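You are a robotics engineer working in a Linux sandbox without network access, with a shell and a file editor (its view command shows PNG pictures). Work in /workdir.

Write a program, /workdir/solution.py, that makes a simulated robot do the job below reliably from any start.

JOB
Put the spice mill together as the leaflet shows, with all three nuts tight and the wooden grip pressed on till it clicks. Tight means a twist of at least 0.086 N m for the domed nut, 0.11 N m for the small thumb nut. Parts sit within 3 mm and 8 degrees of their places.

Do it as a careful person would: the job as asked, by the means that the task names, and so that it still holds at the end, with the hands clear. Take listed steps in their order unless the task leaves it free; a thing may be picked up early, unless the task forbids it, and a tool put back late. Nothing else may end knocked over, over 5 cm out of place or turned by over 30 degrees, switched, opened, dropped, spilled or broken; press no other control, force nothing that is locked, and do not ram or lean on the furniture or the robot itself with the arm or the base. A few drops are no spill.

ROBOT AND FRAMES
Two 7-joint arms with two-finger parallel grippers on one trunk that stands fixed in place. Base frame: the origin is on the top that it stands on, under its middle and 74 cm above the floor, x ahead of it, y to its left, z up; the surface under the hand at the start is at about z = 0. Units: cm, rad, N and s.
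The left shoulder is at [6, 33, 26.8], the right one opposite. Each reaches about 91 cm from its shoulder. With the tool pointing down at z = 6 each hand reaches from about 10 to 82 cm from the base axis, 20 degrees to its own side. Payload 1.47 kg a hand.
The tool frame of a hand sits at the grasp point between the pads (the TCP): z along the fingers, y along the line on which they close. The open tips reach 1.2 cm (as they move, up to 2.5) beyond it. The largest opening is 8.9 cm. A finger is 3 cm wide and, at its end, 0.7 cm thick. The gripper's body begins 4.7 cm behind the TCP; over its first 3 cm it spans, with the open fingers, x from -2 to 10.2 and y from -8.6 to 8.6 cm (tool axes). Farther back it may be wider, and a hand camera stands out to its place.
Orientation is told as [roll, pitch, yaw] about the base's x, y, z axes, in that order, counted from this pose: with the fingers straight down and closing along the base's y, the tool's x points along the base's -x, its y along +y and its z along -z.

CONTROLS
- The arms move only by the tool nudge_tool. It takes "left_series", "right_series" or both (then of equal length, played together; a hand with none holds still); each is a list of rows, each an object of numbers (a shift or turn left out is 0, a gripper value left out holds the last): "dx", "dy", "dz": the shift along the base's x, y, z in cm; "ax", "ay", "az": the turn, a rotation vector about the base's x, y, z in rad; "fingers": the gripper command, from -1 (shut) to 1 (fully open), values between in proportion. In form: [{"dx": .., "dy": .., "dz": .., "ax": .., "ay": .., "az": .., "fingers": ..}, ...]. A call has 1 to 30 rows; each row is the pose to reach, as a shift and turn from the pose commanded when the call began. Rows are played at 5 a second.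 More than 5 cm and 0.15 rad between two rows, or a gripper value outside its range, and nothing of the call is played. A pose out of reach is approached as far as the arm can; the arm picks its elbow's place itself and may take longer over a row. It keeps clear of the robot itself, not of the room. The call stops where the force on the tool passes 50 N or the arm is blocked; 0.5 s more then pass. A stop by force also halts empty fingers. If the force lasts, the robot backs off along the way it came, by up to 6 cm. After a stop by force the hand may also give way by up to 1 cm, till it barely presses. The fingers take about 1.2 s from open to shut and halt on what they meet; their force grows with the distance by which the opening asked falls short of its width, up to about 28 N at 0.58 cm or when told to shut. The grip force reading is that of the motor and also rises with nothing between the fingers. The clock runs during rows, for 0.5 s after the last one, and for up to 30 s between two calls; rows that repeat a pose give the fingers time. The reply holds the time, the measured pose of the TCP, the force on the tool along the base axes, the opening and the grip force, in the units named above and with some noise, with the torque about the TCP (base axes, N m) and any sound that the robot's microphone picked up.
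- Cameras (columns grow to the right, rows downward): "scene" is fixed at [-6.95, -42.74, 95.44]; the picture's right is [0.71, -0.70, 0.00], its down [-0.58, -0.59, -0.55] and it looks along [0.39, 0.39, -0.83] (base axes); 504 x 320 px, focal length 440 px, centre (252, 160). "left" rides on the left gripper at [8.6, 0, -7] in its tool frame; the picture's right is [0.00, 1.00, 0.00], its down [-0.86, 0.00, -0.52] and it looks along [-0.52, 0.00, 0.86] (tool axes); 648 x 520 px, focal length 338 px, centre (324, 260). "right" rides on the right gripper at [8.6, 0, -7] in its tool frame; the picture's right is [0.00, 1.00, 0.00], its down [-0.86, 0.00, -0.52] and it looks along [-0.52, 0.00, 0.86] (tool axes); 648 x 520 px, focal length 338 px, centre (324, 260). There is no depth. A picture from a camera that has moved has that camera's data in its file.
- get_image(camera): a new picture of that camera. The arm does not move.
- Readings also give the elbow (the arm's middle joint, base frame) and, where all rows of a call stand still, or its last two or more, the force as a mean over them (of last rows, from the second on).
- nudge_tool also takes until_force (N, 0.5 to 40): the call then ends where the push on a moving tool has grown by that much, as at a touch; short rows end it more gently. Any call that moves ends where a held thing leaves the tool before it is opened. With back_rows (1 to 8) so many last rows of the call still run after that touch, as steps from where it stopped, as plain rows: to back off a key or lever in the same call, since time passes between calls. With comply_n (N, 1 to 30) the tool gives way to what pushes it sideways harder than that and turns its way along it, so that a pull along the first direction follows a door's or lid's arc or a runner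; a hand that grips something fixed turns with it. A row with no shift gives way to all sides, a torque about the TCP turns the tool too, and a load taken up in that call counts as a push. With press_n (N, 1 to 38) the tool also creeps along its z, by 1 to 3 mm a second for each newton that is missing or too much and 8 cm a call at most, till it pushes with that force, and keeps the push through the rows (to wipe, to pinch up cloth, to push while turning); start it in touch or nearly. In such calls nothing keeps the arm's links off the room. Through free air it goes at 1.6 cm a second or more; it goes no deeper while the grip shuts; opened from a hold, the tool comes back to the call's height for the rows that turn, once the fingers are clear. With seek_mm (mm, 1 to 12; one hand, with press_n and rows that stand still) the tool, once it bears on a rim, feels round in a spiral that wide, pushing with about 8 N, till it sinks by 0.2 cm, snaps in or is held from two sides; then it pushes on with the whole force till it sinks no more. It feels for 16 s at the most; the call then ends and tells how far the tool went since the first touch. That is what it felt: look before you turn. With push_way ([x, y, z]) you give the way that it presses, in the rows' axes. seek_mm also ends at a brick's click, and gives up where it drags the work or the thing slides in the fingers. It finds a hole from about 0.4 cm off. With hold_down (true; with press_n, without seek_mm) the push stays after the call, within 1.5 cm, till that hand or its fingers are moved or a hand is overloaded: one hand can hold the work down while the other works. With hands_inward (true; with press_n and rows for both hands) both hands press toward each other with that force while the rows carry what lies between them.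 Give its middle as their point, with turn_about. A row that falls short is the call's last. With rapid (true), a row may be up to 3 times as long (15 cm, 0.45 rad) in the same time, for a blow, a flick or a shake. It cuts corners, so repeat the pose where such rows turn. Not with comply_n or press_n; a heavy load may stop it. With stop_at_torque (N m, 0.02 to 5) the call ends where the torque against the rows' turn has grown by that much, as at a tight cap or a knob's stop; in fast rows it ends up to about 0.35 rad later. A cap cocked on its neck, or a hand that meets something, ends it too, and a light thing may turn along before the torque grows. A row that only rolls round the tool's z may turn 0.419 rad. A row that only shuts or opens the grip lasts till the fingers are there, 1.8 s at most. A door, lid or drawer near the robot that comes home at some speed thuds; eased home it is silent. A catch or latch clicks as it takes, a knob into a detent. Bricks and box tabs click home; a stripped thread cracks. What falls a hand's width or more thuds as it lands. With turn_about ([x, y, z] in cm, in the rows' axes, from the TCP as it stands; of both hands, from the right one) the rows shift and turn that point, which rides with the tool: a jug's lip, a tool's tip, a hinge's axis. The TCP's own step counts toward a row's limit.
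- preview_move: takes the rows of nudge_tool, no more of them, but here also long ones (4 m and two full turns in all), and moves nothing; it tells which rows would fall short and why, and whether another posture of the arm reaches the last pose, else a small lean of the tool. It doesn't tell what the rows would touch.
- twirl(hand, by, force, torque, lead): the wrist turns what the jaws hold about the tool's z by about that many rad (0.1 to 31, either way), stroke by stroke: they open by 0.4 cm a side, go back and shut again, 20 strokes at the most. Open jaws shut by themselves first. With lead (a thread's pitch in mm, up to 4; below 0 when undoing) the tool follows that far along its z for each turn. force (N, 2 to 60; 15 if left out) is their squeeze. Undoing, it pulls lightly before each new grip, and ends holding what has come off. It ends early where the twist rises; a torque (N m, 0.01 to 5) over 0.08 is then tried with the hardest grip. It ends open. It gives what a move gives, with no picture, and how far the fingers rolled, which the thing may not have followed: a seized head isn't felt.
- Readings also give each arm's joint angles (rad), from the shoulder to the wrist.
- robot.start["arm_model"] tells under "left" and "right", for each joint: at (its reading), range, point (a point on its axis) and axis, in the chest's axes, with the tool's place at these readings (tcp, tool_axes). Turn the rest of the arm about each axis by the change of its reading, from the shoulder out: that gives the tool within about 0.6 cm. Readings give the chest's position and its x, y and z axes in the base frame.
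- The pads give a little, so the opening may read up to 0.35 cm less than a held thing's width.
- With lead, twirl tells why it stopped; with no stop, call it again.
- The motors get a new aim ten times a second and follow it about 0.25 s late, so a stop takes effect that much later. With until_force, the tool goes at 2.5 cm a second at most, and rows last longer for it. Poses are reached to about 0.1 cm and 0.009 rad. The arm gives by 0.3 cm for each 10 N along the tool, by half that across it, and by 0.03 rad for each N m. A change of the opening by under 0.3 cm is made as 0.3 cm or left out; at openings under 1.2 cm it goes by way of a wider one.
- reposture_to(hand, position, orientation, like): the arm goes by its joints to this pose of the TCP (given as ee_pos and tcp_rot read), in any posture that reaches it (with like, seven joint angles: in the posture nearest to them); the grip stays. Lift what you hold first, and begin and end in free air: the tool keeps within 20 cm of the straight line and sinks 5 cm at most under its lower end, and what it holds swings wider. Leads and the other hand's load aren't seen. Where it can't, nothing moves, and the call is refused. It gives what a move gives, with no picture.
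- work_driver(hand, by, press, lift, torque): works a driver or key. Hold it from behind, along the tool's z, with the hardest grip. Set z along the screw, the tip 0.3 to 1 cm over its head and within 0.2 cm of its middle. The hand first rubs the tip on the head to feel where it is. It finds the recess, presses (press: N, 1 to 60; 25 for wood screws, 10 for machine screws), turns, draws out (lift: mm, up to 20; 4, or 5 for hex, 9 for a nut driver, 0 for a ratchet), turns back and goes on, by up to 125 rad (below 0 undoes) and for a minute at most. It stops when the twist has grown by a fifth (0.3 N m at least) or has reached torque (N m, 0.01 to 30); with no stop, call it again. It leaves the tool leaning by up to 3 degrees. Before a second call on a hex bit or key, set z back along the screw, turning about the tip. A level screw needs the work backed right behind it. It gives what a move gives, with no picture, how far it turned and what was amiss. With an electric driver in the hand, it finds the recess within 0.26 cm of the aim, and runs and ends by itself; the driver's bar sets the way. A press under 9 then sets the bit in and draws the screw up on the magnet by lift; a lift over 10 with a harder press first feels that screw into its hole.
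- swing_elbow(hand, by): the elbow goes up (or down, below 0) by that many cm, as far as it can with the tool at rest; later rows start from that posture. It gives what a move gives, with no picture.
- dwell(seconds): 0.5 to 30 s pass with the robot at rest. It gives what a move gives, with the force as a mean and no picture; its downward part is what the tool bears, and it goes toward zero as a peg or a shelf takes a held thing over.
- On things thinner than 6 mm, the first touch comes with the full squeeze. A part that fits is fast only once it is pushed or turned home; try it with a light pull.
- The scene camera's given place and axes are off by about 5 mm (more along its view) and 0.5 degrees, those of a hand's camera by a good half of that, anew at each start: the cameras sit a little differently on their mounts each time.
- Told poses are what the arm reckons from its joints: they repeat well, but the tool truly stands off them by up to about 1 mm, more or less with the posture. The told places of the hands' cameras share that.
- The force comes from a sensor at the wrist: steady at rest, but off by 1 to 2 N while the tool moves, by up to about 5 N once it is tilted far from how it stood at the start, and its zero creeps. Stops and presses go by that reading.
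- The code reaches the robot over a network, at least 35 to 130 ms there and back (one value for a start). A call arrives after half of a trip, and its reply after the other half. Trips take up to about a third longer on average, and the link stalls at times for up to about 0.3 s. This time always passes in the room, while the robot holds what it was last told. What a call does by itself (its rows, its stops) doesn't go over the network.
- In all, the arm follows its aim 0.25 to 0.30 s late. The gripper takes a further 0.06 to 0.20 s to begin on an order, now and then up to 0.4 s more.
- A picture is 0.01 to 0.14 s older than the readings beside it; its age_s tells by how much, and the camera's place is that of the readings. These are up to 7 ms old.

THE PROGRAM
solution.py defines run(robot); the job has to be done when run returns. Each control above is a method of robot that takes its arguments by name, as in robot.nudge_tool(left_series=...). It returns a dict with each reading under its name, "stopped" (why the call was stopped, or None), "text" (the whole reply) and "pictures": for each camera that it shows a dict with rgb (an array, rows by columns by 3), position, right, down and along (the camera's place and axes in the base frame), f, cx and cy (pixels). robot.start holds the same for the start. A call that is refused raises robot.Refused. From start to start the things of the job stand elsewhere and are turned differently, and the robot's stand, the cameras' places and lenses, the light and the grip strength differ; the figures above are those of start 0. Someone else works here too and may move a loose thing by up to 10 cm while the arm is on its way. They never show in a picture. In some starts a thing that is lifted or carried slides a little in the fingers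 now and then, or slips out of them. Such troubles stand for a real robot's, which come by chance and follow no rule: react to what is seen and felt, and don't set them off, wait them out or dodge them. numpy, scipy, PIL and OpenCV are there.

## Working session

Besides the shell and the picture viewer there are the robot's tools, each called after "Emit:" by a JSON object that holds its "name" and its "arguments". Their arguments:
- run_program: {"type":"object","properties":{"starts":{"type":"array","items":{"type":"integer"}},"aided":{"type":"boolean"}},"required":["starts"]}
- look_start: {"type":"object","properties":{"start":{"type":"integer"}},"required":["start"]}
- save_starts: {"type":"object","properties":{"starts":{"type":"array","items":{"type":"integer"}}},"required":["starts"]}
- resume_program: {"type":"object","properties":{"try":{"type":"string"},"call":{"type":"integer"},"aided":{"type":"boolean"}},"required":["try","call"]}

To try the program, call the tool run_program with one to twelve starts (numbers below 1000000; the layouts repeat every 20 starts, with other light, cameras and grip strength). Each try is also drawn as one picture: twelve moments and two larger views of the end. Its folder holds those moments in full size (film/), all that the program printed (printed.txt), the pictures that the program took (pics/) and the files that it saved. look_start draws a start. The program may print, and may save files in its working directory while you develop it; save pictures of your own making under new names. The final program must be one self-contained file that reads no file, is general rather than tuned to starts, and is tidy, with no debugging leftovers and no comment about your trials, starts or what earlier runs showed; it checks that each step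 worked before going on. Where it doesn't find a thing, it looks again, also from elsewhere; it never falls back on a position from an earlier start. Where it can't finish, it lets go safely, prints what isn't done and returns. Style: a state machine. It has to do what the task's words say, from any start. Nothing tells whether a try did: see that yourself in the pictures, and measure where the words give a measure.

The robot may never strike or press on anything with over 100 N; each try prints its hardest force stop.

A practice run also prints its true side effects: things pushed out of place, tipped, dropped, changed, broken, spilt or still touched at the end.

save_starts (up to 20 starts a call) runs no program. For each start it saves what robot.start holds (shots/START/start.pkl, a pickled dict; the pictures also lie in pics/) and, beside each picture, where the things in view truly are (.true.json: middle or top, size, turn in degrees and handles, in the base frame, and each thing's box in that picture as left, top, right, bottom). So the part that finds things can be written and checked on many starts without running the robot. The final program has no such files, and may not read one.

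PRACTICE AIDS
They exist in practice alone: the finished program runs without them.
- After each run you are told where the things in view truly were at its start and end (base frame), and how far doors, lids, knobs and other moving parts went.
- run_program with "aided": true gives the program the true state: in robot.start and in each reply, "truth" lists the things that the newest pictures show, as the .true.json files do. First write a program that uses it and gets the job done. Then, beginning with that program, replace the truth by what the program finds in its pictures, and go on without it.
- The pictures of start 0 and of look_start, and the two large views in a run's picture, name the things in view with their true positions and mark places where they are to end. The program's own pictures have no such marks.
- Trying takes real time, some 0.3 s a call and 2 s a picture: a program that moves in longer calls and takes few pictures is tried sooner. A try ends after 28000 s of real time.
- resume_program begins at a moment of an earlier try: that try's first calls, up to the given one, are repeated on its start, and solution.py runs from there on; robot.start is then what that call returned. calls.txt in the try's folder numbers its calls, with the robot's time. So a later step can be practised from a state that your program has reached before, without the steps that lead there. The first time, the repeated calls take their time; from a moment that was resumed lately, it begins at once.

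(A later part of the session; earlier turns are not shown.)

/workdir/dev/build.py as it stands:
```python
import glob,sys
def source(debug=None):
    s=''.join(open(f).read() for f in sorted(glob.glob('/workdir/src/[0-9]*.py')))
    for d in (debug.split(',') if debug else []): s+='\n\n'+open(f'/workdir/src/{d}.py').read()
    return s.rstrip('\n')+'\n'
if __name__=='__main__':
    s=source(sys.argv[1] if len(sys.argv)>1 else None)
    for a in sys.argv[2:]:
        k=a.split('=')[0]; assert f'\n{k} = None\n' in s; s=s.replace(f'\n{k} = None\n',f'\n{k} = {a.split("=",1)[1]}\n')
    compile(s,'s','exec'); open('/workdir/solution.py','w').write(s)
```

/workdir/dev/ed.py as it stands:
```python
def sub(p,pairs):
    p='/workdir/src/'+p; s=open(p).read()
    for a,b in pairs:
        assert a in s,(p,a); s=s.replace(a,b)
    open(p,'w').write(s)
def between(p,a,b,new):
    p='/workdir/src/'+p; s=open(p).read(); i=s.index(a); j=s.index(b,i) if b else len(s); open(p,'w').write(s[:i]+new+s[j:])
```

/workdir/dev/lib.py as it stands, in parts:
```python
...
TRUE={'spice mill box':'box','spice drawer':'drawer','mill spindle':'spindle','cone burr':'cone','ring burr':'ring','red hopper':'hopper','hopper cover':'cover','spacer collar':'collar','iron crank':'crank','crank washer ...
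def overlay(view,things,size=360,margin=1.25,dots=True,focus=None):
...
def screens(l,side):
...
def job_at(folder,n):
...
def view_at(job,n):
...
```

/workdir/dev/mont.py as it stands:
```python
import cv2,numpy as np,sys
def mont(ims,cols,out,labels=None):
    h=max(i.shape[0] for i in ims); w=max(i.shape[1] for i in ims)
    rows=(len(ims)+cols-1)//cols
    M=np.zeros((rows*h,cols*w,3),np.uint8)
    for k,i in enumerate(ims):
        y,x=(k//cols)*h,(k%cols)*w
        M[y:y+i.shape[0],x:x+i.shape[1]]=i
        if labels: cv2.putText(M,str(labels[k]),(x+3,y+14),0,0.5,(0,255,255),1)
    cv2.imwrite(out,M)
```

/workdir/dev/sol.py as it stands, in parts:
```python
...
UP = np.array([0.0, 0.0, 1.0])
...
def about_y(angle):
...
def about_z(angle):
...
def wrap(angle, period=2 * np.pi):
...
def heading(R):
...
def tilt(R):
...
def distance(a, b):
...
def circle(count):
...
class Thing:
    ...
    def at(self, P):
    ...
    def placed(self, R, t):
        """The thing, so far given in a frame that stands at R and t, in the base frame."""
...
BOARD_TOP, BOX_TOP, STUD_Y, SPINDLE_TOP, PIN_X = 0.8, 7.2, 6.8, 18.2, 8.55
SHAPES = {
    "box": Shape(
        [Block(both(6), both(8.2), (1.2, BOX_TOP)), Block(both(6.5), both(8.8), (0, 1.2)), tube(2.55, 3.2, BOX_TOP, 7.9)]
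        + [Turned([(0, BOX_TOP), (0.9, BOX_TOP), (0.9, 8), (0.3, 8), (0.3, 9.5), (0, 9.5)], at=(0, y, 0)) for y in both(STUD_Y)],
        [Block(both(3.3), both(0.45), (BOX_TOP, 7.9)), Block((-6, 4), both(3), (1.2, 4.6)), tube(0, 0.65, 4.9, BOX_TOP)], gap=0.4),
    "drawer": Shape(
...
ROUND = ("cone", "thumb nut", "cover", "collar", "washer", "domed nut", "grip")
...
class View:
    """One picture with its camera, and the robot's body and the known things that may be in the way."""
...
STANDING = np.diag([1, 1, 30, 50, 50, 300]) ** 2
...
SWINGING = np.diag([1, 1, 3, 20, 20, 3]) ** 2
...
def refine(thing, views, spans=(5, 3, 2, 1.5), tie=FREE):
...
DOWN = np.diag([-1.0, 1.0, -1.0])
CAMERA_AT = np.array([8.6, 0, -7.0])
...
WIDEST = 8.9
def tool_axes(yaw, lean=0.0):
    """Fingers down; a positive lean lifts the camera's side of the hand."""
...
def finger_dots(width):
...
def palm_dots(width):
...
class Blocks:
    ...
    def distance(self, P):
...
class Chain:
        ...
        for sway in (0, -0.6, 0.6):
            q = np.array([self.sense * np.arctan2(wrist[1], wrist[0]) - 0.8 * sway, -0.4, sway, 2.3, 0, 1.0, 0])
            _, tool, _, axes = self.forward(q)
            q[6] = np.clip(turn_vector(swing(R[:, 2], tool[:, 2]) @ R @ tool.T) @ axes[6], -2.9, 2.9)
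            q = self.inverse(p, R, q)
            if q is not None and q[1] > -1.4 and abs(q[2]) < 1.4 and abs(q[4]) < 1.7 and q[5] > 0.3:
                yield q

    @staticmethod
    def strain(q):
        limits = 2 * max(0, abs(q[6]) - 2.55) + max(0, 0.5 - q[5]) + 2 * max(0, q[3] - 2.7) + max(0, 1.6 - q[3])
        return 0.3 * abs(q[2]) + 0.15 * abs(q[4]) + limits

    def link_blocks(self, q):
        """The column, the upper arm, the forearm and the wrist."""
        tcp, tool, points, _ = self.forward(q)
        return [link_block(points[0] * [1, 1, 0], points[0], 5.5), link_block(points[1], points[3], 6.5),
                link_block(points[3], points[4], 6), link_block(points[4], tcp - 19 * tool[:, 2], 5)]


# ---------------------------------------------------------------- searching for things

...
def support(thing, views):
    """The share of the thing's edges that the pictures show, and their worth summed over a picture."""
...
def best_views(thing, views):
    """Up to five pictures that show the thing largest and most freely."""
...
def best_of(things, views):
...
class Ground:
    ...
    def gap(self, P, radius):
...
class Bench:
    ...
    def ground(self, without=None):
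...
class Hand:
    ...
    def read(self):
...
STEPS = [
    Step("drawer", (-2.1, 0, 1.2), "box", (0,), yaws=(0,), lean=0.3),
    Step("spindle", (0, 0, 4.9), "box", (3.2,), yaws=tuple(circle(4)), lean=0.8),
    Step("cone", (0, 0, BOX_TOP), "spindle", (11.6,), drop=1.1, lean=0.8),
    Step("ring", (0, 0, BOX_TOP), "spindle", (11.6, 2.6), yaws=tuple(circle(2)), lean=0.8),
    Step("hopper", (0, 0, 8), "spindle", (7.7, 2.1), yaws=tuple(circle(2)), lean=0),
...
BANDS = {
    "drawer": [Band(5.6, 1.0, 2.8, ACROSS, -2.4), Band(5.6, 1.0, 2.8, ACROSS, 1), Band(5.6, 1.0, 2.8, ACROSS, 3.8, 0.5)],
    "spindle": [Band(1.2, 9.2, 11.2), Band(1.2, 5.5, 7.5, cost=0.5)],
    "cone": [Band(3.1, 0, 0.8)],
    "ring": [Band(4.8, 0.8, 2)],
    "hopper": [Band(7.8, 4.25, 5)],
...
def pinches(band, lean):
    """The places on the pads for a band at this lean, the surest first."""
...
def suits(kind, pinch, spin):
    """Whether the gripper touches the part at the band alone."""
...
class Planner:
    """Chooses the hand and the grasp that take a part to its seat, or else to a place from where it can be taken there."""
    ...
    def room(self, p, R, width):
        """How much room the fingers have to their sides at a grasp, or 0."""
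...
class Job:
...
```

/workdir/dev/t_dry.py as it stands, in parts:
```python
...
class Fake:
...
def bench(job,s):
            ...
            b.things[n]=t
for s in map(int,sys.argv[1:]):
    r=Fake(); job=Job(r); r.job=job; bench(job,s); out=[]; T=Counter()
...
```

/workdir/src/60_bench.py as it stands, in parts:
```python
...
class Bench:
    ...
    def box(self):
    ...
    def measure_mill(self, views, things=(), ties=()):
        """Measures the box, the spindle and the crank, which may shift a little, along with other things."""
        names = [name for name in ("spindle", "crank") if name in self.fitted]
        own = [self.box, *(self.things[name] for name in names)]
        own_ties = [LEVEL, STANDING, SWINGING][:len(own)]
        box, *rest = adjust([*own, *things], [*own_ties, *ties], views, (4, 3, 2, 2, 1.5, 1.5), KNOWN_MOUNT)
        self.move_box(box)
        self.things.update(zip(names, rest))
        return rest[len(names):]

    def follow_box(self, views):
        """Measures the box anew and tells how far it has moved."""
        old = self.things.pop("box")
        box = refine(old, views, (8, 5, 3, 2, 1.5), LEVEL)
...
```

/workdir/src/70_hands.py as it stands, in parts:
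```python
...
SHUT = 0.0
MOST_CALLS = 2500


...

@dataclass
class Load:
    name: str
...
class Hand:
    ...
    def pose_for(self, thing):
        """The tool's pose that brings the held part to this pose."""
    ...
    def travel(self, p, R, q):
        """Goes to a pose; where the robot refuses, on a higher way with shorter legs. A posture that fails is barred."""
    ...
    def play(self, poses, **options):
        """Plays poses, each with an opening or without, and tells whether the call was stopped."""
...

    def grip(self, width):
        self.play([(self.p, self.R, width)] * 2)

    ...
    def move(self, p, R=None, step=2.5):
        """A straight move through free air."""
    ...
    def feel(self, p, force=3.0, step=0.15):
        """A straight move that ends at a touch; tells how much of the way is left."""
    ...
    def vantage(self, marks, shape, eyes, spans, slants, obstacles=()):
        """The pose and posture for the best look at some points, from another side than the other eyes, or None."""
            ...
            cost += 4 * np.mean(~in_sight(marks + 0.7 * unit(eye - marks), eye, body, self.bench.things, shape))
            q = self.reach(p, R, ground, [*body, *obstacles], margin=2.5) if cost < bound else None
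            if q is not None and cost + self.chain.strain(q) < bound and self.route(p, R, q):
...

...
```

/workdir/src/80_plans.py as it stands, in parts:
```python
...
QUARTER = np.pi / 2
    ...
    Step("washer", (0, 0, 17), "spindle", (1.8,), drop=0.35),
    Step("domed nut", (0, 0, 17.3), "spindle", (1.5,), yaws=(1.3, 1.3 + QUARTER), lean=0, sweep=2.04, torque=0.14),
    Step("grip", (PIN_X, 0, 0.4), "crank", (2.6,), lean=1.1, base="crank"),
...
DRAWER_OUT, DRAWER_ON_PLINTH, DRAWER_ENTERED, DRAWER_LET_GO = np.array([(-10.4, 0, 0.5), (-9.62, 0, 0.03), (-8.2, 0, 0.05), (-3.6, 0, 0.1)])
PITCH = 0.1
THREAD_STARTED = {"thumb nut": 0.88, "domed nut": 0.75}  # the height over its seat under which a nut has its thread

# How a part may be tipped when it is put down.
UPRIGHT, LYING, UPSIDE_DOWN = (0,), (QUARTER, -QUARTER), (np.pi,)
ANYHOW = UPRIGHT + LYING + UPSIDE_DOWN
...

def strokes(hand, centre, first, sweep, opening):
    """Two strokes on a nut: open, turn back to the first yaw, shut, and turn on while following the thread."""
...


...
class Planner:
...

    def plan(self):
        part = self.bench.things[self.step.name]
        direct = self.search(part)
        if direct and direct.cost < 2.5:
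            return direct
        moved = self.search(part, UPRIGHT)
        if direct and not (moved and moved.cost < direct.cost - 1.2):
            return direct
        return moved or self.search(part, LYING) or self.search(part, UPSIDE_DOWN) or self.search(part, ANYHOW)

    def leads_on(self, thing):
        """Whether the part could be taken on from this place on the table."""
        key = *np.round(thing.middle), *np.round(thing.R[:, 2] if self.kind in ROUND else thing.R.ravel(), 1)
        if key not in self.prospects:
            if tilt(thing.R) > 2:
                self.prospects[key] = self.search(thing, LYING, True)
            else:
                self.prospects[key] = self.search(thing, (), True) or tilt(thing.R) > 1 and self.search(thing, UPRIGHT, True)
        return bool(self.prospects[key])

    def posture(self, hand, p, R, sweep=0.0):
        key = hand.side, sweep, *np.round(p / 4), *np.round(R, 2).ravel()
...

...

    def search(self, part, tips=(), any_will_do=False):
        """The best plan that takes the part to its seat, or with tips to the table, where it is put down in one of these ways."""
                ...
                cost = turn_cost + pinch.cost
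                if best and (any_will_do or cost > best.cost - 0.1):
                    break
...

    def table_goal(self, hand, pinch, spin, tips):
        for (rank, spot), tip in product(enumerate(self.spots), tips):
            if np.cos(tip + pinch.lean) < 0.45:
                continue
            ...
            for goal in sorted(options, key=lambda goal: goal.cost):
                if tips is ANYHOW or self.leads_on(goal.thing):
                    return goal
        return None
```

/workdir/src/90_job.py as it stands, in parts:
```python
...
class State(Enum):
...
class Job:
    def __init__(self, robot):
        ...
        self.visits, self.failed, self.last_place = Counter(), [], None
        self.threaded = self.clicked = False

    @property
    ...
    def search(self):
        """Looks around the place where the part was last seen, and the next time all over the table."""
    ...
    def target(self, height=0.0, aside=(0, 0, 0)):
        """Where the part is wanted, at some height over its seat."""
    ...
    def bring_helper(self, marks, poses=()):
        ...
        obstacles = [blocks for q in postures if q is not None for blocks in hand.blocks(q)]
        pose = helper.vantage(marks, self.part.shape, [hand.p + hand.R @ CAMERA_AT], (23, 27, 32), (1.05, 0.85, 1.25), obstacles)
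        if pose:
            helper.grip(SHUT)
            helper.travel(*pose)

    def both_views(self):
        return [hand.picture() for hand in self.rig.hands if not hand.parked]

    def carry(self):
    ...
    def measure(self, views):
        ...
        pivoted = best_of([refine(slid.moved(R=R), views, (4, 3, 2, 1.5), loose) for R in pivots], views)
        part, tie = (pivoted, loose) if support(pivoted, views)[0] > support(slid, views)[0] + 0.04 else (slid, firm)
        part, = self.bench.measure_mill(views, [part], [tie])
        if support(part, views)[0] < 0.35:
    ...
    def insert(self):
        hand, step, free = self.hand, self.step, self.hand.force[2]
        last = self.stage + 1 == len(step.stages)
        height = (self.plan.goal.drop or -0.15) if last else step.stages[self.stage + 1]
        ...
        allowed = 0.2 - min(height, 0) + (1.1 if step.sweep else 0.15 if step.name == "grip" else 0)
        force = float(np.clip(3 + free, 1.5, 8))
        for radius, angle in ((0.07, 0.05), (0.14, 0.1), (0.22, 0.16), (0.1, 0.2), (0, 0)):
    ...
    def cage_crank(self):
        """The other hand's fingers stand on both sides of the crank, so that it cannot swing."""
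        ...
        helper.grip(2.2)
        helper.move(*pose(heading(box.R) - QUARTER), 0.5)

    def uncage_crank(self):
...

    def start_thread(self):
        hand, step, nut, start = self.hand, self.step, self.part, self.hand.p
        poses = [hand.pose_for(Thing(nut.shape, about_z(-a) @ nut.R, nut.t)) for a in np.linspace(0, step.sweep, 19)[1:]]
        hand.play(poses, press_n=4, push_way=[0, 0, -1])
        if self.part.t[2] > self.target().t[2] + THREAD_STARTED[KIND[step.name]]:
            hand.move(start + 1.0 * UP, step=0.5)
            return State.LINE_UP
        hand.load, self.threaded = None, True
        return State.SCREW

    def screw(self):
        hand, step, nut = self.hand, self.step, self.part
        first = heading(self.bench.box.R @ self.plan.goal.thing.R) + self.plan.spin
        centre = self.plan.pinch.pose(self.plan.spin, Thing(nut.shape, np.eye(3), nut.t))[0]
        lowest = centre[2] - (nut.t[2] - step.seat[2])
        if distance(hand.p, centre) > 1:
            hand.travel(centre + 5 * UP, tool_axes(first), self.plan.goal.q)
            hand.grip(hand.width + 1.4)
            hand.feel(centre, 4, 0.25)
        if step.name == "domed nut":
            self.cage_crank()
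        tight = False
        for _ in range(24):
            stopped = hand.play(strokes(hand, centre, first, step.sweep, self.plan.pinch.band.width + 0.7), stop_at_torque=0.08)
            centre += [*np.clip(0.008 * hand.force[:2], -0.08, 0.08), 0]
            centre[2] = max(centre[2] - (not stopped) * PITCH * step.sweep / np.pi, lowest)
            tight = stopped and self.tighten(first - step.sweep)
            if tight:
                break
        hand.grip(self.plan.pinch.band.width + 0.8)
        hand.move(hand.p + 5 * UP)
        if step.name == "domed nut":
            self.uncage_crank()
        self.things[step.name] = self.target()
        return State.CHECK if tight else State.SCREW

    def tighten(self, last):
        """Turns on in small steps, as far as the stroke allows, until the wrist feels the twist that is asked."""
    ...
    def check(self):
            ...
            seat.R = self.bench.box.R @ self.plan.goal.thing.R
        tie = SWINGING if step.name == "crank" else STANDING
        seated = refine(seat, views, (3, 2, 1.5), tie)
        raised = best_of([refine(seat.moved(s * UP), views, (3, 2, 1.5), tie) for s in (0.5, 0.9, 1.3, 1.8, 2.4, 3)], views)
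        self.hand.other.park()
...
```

```bash
cd /workdir; export OMP_NUM_THREADS=1; python - <<'E'
import sys; sys.path.insert(0,'dev')
from ed import *
between('80_plans.py','def strokes(','@dataclass\nclass Goal','')
sub('80_plans.py',[('''THREAD_STARTED = {"thumb nut": 0.88, "domed nut": 0.75}  # the height over its seat under which a nut has its thread
''',''),("torque=0.14)","torque=0.15)")])
between('80_plans.py','    def plan(self):','    def posture(self','''    def plan(self):
        part = self.bench.things[self.step.name]
        direct, usual = self.search(part), LYING if self.kind == "grip" else UPRIGHT
        if direct:
            plans = [direct, direct.cost > 2.5 and self.search(part, usual)]
            return min(filter(None, plans), key=lambda plan: plan.cost + 0.6 * (not plan.to_seat))
        return next(filter(None, (self.search(part, tips) for tips in (usual, LYING, UPSIDE_DOWN, ANYHOW))), None)

    def prospect(self, thing):
        """What it would cost to take the part on from this place on the table."""
        key = *np.round(thing.middle), *np.round(thing.R[:, 2] if self.kind in ROUND else thing.R.ravel(), 1)
        if key not in self.prospects:
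            if tilt(thing.R) > 2:
                plan = self.search(thing, LYING, np.inf)
            else:
                plan = self.search(thing, (), EASY) or tilt(thing.R) > 1 and self.search(thing, UPRIGHT, 2 * EASY)
            self.prospects[key] = plan.cost / (2 - plan.to_seat) if plan else np.inf
        return self.prospects[key]

''')
sub('80_plans.py',[("def search(self, part, tips=(), any_will_do=False):","def search(self, part, tips=(), enough=0.0):"),
("if best and (any_will_do or cost > best.cost - 0.1):","if best and (best.cost < enough or cost > best.cost - 0.1):"),
("PITCH = 0.1\n","PITCH = 0.1\nEASY = 1.6  # a plan that costs less than this is good enough\n"),
("""    def table_goal(self, hand, pinch, spin, tips):
        for""","""    def table_goal(self, hand, pinch, spin, tips):
        tried = []
        for"""),
("""                if tips is ANYHOW or self.leads_on(goal.thing):
                    return goal
        return None
""","""                prospect = 0 if tips is ANYHOW else self.prospect(goal.thing)
                goal.cost += 0.6 * prospect
                if prospect < EASY:
                    return goal
                tried += [goal] * bool(prospect < np.inf)
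        return min(tried, key=lambda goal: goal.cost, default=None)
""")])
sub('70_hands.py',[("[*body, *obstacles], margin=2.5)","[*body, *obstacles], margin=3.5)"),
('''    def grip(self, width):''','''    def stroke(self, height, first, sweep, opening):
        """Opens the fingers, turns them back to the first yaw, shuts them and turns on; tells whether the twist has risen."""
        def yielding(z):
            return np.array([*(self.p[:2] + 0.015 * np.clip(self.force[:2], -5, 5)), z])

        yaw = first - sweep / 2 + wrap(heading(self.R @ DOWN) - first + sweep / 2)
        back = [yaw - 0.004, *np.linspace(yaw, first + 0.004, int(abs(first - yaw) / 0.41) + 2)]
        self.play([(yielding(height), tool_axes(a), opening) for a in back] + [(yielding(height), tool_axes(first), SHUT)])
        on = [(yielding(height - PITCH * a / (2 * np.pi)), tool_axes(first - a)) for a in np.linspace(0, sweep, 6)[1:]]
        return self.play(on, stop_at_torque=0.1) or self.torque[2] > 0.1

    def grip(self, width):'''),("MOST_CALLS = 2500\n","PITCH = 0.1\nMOST_CALLS = 2500\n")])
sub('80_plans.py',[("PITCH = 0.1\n","")])
between('90_job.py','    def start_thread(self):','    def tighten(self','''    def start_thread(self):
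        """Turns the nut under a light push, then tries with a light pull whether it has found its thread."""
        hand, step, nut = self.hand, self.step, self.part
        poses = [hand.pose_for(Thing(nut.shape, about_z(-a) @ nut.R, nut.t)) for a in np.linspace(0, step.sweep, 19)[1:]]
        hand.play(poses, press_n=4, push_way=[0, 0, -1])
        nut = self.part
        for _ in range(5):
            hand.play([(hand.p + 0.17 * UP, hand.R)] * 3)
            if hand.force[2] < self.free_force - 1.5:
                hand.load, self.threaded, self.things[step.name] = None, True, nut
                return State.SCREW
        hand.move(hand.p + 0.6 * UP)
        return State.LINE_UP

    def screw(self):
        hand, step, nut, opening = self.hand, self.step, self.part, self.plan.pinch.band.width + 0.7
        first = heading(self.bench.box.R @ self.plan.goal.thing.R) + self.plan.spin
        centre = self.plan.pinch.pose(self.plan.spin, Thing(nut.shape, np.eye(3), nut.t))[0]
        lowest = centre[2] - (nut.t[2] - step.seat[2])
        if distance(hand.p, centre) > 1:
            hand.travel(centre + 5 * UP, tool_axes(first), self.plan.goal.q)
            hand.grip(opening + 0.8)
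            hand.feel(centre, 4, 0.25)
        if step.name == "domed nut":
            self.cage_crank()
        heights = np.maximum(centre[2] - np.arange(36) * PITCH * step.sweep / (2 * np.pi), lowest)
        tight = any(hand.stroke(height, first, step.sweep, opening) and self.tighten(first - step.sweep) for height in heights)
        hand.grip(opening + 0.2)
        hand.move(hand.p + 5 * UP)
        if step.name == "domed nut":
            self.uncage_crank()
        self.things[step.name] = self.target()
        return State.CHECK if tight else State.SCREW

''')
sub('90_job.py',[("        hand, step, free = self.hand, self.step, self.hand.force[2]\n","        hand, step, self.free_force = self.hand, self.step, self.hand.force[2]\n"),
("np.clip(3 + free, 1.5, 8)","np.clip(3 + self.free_force, 1.5, 8)"),
("        self.threaded = self.clicked = False\n","        self.threaded, self.clicked, self.free_force = False, False, 0.0\n"),
("helper.move(*pose(heading(box.R) - QUARTER), 0.5)","helper.move(*pose(heading(box.R) - QUARTER + 0.06), 0.5)"),
("""        part, tie = (pivoted, loose) if support(pivoted, views)[0] > support(slid, views)[0] + 0.04 else (slid, firm)
""","""        gain = support(pivoted, views)[0] - support(slid, views)[0]
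        part, tie = (pivoted, loose) if gain > (0.12 if self.step.sweep else 0.04) else (slid, firm)
"""),
("""        pose = helper.vantage(marks, self.part.shape, [hand.p + hand.R @ CAMERA_AT], (23, 27, 32), (1.05, 0.85, 1.25), obstacles)
        if pose:
            helper.grip(SHUT)
            helper.travel(*pose)
""","""        helper.grip(SHUT)
        for _ in range(3):
            pose = helper.vantage(marks, self.part.shape, [hand.p + hand.R @ CAMERA_AT], (23, 27, 32), (1.05, 0.85, 1.25), obstacles)
            with suppress(Shortfall):
                return pose and helper.travel(*pose)
""")])
sub('60_bench.py',[('''        names = [name for name in ("spindle", "crank") if name in self.fitted]
''','''        names = [name for name in ("spindle", "crank") if name in self.fitted]
        if "crank" in names:
            self.things["crank"] = self.swung(self.things["crank"], views)
'''),('''    def follow_box(self''','''    @staticmethod
    def swung(crank, views):
        """The crank as it has swung round the spindle and drooped."""
        for swings in (np.arange(-4, 5) * 0.04, circle(120)):
            ways = [Thing(crank.shape, about_z(heading(crank.R) + swing) @ about_y(droop), crank.t)
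                    for swing, droop in product(swings, (0, 0.04, 0.08, 0.12))]
            ways.sort(key=lambda way: -support(way, views)[1])
            best = best_of([refine(way, views, (3, 2, 1.5), SWINGING) for way in [crank, *ways[:8]]], views)
            if support(best, views)[0] > 0.5:
                break
        return best

    def follow_box(self''')])
sub('90_job.py',[('''        tie = SWINGING if step.name == "crank" else STANDING
        seated = refine(seat, views, (3, 2, 1.5), tie)
''','''        tie = SWINGING if step.name == "crank" else STANDING
        seated = self.bench.swung(seat, views) if step.name == "crank" else refine(seat, views, (3, 2, 1.5), tie)
''')])
E
python - <<'E'
import sys; sys.path.insert(0,'dev')
from lib import *
job=job_at('027_start0',772)
ims=[]
for ns in ((796,797),(803,804),(818,819),(868,869),(977,978)):
    v=[view_at(job,n) for n in ns]; t0=time.time()
    job.bench.measure_mill(v); c=job.things['crank']; print(c.middle,np.degrees(tilt(c.R)),np.degrees(heading(c.R)),c.at([PIN_X,0,2.4]),support(c,v),time.time()-t0)
    if ns[0]<810: ims+=[overlay(x,c,350,1.3) for x in v]
cv2.imwrite('/tmp/o.png',np.hstack(ims))
E
```

```text
[37.96 -0.82 17.18] 1.721057173058543 -93.0075897998962 [37.73 -5.2  18.25] (np.float64(0.6728921583436624), np.float64(8.283482645733638)) 0.4221653938293457
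[37.94 -0.81 17.19] 1.7976623834951064 -93.04689376637909 [37.71 -5.19 18.25] (np.float64(0.6933949674678598), np.float64(8.085750560137129)) 0.3940155506134033
[37.9  -0.8  17.18] 1.8161234010217595 -93.6523834227109 [37.63 -5.17 18.25] (np.float64(0.6878200422101794), np.float64(7.96712556331362)) 0.42221641540527344Traceback (most recent call last):
  File "<stdin>", line 6, in <module>
  File "/workdir/dev/lib.py", line 70, in view_at
    r.n=n-1; return (job.left if r.T[n][2]['camera']=='left' else job.right).picture()
                                 ~~~~~~~~~^^^^^^^^^^
KeyError: 'camera'
```

View /tmp/o.png

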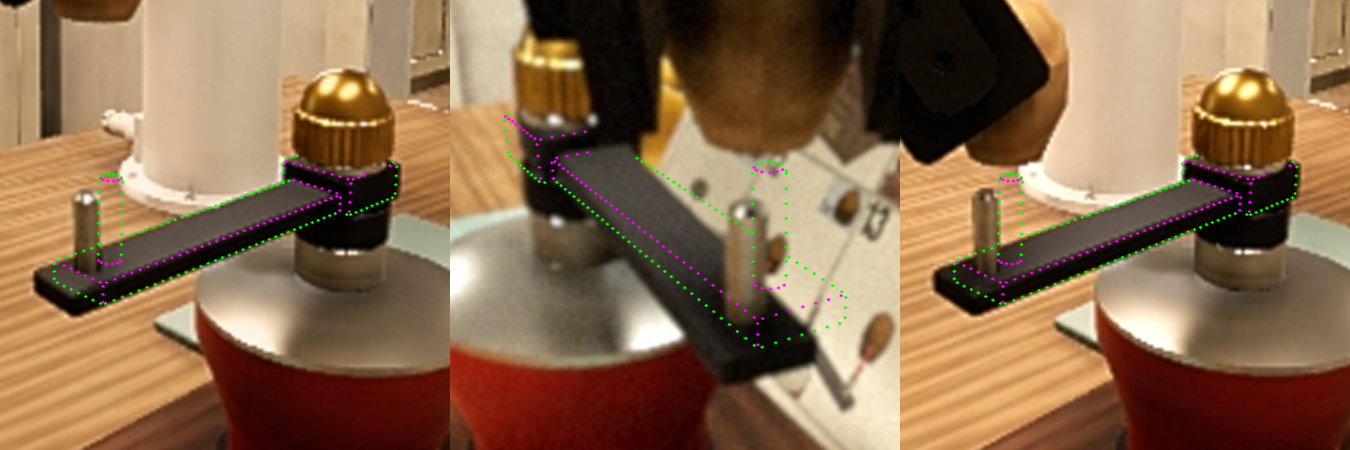

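```bash
cd /workdir; export OMP_NUM_THREADS=1; python - <<'E'
import sys; sys.path.insert(0,'dev')
from ed import *
between('60_bench.py','        for swings in (np.arange(-4, 5)','    def follow_box(self','''        def best_among(swings):
            ways = [Thing(crank.shape, about_z(heading(crank.R) + swing) @ about_y(droop), crank.t)
                    for swing, droop in product(swings, (0, 0.04, 0.08, 0.12))]
            ways.sort(key=lambda way: -support(way, views)[1])
            return best_of([refine(way, views, (3, 2, 1.5), SWINGING) for way in [crank, *ways[:8]]], views)

        near = best_among(np.arange(-4, 5) * 0.04)
        far = near if support(near, views)[0] > 0.5 else best_among(circle(120))
        return far if support(far, views)[0] > 0.55 else near

''')
E
python - <<'E'
import sys; sys.path.insert(0,'dev')
from lib import *
for s,k in ((1,'cone'),(16,'crank')):
    th,bo=pickle.load(open(f'/tmp/bench{s}.pkl','rb')); tr=survey_data(s)[1]
    print(s,{n:(np.round(t,1).tolist(),round(np.degrees(tilt(R))),round(np.degrees(heading(R)))) for n,(R,t) in th.items() if n in(k,'box','holder','leaflet','rails','ring','grip','domed nut')}, [(t['centre'],t['tilt'],t['yaw']) for t in tr if TRUE.get(t['name'])==k])
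E
ls runs | grep -E "start(1|16)$"; sed -n 1,40p dev/data.py
```

```text
1 {'box': ([38.1, 11.2, 0.0], 0, -10), 'leaflet': ([48.5, 21.3, 0.2], 0, 0), 'holder': ([41.5, 29.2, 0.8], 0, 0), 'rails': ([42.4, -10.1, 0.8], 0, 0), 'ring': ([42.4, 46.1, 0.8], 0, -3), 'cone': ([49.3, 28.3, 2.3], 79, 178), 'grip': ([46.8, -15.9, 2.1], 92, 39), 'domed nut': ([37.4, -24.2, 0.5], 21, -91)} [([45.3, 33.0, 1.8], 0, -178.0)]
16 {'box': ([31.9, 6.8, 0.0], 0, 2), 'leaflet': ([43.5, 16.2, 0.2], 0, 1), 'holder': ([36.4, 24.3, 0.8], 0, 0), 'rails': ([37.5, -14.8, 0.8], 0, 0), 'ring': ([37.9, 34.0, 0.8], 0, 10), 'crank': ([36.9, -5.1, 0.4], 16, -169), 'domed nut': ([23.2, -14.4, 0.8], 0, -109), 'grip': ([41.0, -29.4, 2.0], 90, -55)} [([32.7, -5.6, 1.8], 18, -169.0)]
019_start1
020_start16
022_start1
023_start16
import pickle,glob,numpy as np
def survey(s):
    f=[f for r in ('018','019','020') for f in glob.glob(f'/workdir/runs/{r}_start{s}/log.pkl')][0]
    log=[e for e in pickle.load(open(f,'rb')) if e['tag']=='survey']
    truth=[]
    for e in log:
        for t in e['truth']:
            if not any(o['name']==t['name'] and np.allclose(o['centre'],t['centre'],atol=0.3) for o in truth): truth.append(t)
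    return log,truth
```

```bash
cd /workdir; export OMP_NUM_THREADS=1; cat > /tmp/t16.py <<'E'
import sys; sys.path.insert(0,'/workdir/dev')
src=open('/workdir/dev/t_dry.py').read(); exec(src[:src.index('for s in map(int')])
r=Fake(); job=Job(r); r.job=job; bench(job,16)
b=job.bench
log,_=survey_data(16); ims=[]
for e in log:
    p=e['pic'] if 'pic' in e else None
print(log[0].keys())
for st in STEPS[:9]:
    b.things[st.name]=Thing(b.things[st.name].shape,np.eye(3),np.array(st.seat)).placed(b.box.R,b.box.t); b.fitted.append(st.name)
job.step=STEPS[9]; P=Planner(job.rig,job.step,[]); part=job.part
print(part.t,part.R,b.box.t,[x.t for x in b.boards])
for band in BANDS['crank']:
    for spin in band.sides:
        for lean in np.arange(-5,6)*np.pi/16:
            R=part.R@tool_axes(spin,lean); res=Counter()
            for pinch in pinches(band,lean):
                if not suits('crank',pinch,spin): res['self']+=1; continue
                p,R=pinch.pose(spin,part); w=band.width
                fingers = np.r_[finger_dots(w), finger_dots(min(w + 0.7, WIDEST))] @ R.T + p
                if fingers[:,2].min()<0.05: res['table']+=1
                elif P.ground.gap(fingers,0.2)<0.05: res['fing']+=1
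                elif P.ground.gap(palm_dots(w + 1) @ R.T + p, 0.9) < 0.6: res['palm']+=1
                elif not P.room(p,R,w): res['out']+=1
                else: res['OK'+''.join(h.side[0] for h in job.rig.hands if P.posture(h,p,R) is not None)]+=1
            if any(k not in('self','table','fing') for k in res): print(band.x,band.width,round(spin,2),round(lean,2),dict(res))
E
python /tmp/t16.py; ls runs/023_start16/pics | head -40 | tr '\n' ' '
```

```text
dict_keys(['side', 'tag', 'pic', 'truth', 'last'])
[36.93 -5.08  0.36] [[-0.98  0.2   0.01]
 [-0.19 -0.94  0.27]
 [ 0.06  0.26  0.96]] [31.95  6.84  0.  ] [array([ 27.49, -17.35,  -0.  ]), array([27.45, 31.48, -0.01])]
0.0 2.2 1.57 0.0 {'self': 35, 'palm': 10, 'fing': 4}
0.0 2.2 -1.57 0.0 {'self': 35, 'palm': 10, 'fing': 4}
4.7 1.6 0 0.0 {'table': 29, 'fing': 16, 'palm': 4}
4.7 1.6 0 0.2 {'table': 34, 'fing': 13, 'palm': 2}
4.7 1.6 3.14 -0.2 {'table': 34, 'fing': 13, 'palm': 2}
4.7 1.6 3.14 0.0 {'table': 29, 'fing': 16, 'palm': 4}
6.4 1.6 0 -0.59 {'table': 40, 'fing': 1, 'palm': 1}
6.4 1.6 0 -0.39 {'table': 39, 'fing': 2, 'palm': 1}
6.4 1.6 0 -0.2 {'table': 36, 'fing': 6, 'palm': 7}
6.4 1.6 0 0.0 {'table': 24, 'fing': 6, 'palm': 19}
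6.4 1.6 0 0.2 {'table': 28, 'fing': 6, 'palm': 15}
6.4 1.6 0 0.39 {'table': 36, 'fing': 3, 'palm': 3}
6.4 1.6 0 0.59 {'table': 39, 'fing': 2, 'palm': 1}
6.4 1.6 3.14 -0.59 {'table': 39, 'fing': 2, 'palm': 1}
6.4 1.6 3.14 -0.39 {'table': 36, 'fing': 3, 'palm': 3}
6.4 1.6 3.14 -0.2 {'table': 28, 'fing': 6, 'palm': 15}
6.4 1.6 3.14 0.0 {'table': 24, 'fing': 6, 'palm': 19}
6.4 1.6 3.14 0.2 {'table': 36, 'fing': 6, 'palm': 7}
6.4 1.6 3.14 0.39 {'table': 39, 'fing': 2, 'palm': 1}
6.4 1.6 3.14 0.59 {'table': 40, 'fing': 1, 'palm': 1}
000_left.json 000_left.png 000_right.json 000_right.png 000_scene.json 000_scene.png 005_left.json 005_left.png 007_left.json 007_left.png 010_left.json 010_left.png 012_left.json 012_left.png 015_left.json 015_left.png 017_left.json 017_left.png 023_right.json 023_right.png 025_right.json 025_right.png 027_right.json 027_right.png 030_right.json 030_right.png 032_right.json 032_right.png 035_right.json 035_right.png 039_left.json 039_left.png 041_left.json 041_left.png 044_left.json 044_left.png 046_left.json 046_left.png 048_left.json 048_left.png 
```

```bash
cd /workdir; export OMP_NUM_THREADS=1; python - <<'E'
import sys; sys.path.insert(0,'dev')
from lib import *
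ims=[]
for s in (16,17,3,18):
    log,tr=survey_data(s); th,bo=pickle.load(open(f'/tmp/bench{s}.pkl','rb'))
    c=Thing(SHAPES['crank'],*th['crank'])
    vs=[]
    for e in log:
        p=e['pic']
        if isinstance(p,dict) and 'rgb' in p: vs.append(View(p,e['side'],np.zeros(6),screens(e['last'],e['side']),{'box':Thing(SHAPES['box'],*th['box'])}))
    vs=best_views(c,vs)[:2]
    ims.append(np.vstack([overlay(v,c,360,2.2,dots=False) for v in vs]))
cv2.imwrite('/tmp/o.png',np.hstack(ims))
E
```

```text
(no output)
```

View /tmp/o.png

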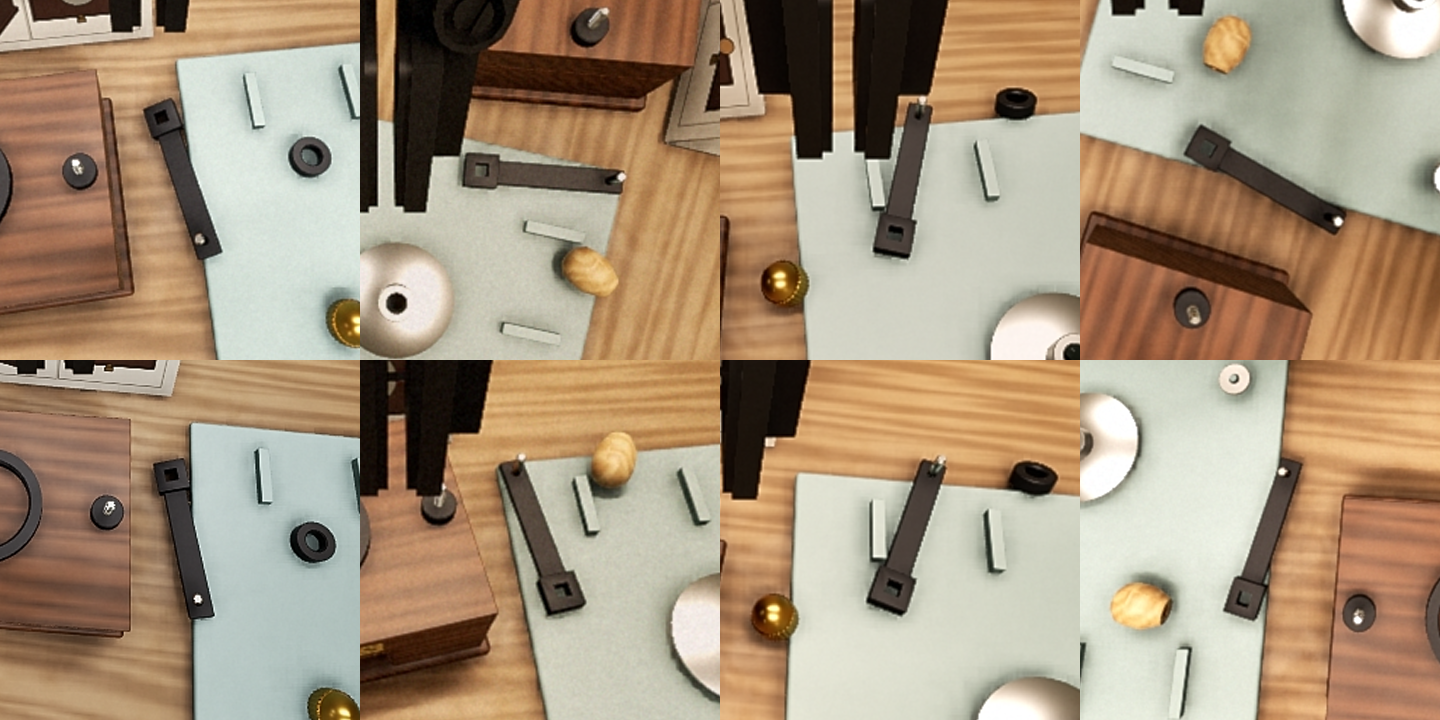

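```bash
cd /workdir; ls; wc -l src/*.py; ls dev; ls runs 2>/dev/null | tail -20
```

```text
dev
m1.png
m2.png
m3.png
pics
runs
shots
solution.py
src
start0
   270 src/10_shapes.py
    71 src/20_parts.py
   166 src/30_vision.py
   155 src/40_body.py
   171 src/50_search.py
   244 src/60_bench.py
   251 src/70_hands.py
   280 src/80_plans.py
   527 src/90_job.py
   140 src/debug.py
    17 src/gather.py
  2292 total
ba0.py
ba1.py
base.py
build.py
cover.py
cover2.py
data.py
dims.py
dry_all.sh
ed.py
exp.py
kin.py
layouts.py
lg.sh
lib.py
mont.py
par.sh
run_a.py
run_b.py
run_c.py
run_d.py
run_e.py
run_lib.py
see.py
shape.py
sol.py
t_bench.py
t_body.py
t_body2.py
t_cal.py
t_close.py
t_col.py
t_cone.py
t_d7.py
t_dims.py
t_dry.py
t_find.py
t_find2.py
t_label.py
t_lay.py
t_loc.py
t_miss.py
t_mount.py
t_mount2.py
t_mount3.py
t_noise.py
t_prof.py
t_rail.py
t_ref.py
t_rep.py
t_round.py
t_slip.py
t_stat.py
t_survey.py
t_tips.py
t_x.py
022_start4
022_start5
022_start7
022_start9
023_start12
023_start13
023_start14
023_start15
023_start16
023_start17
023_start18
023_start19
024_start0
024_start2
024_start4
024_start7
024_start9
025_start0
026_start0
027_start0
```

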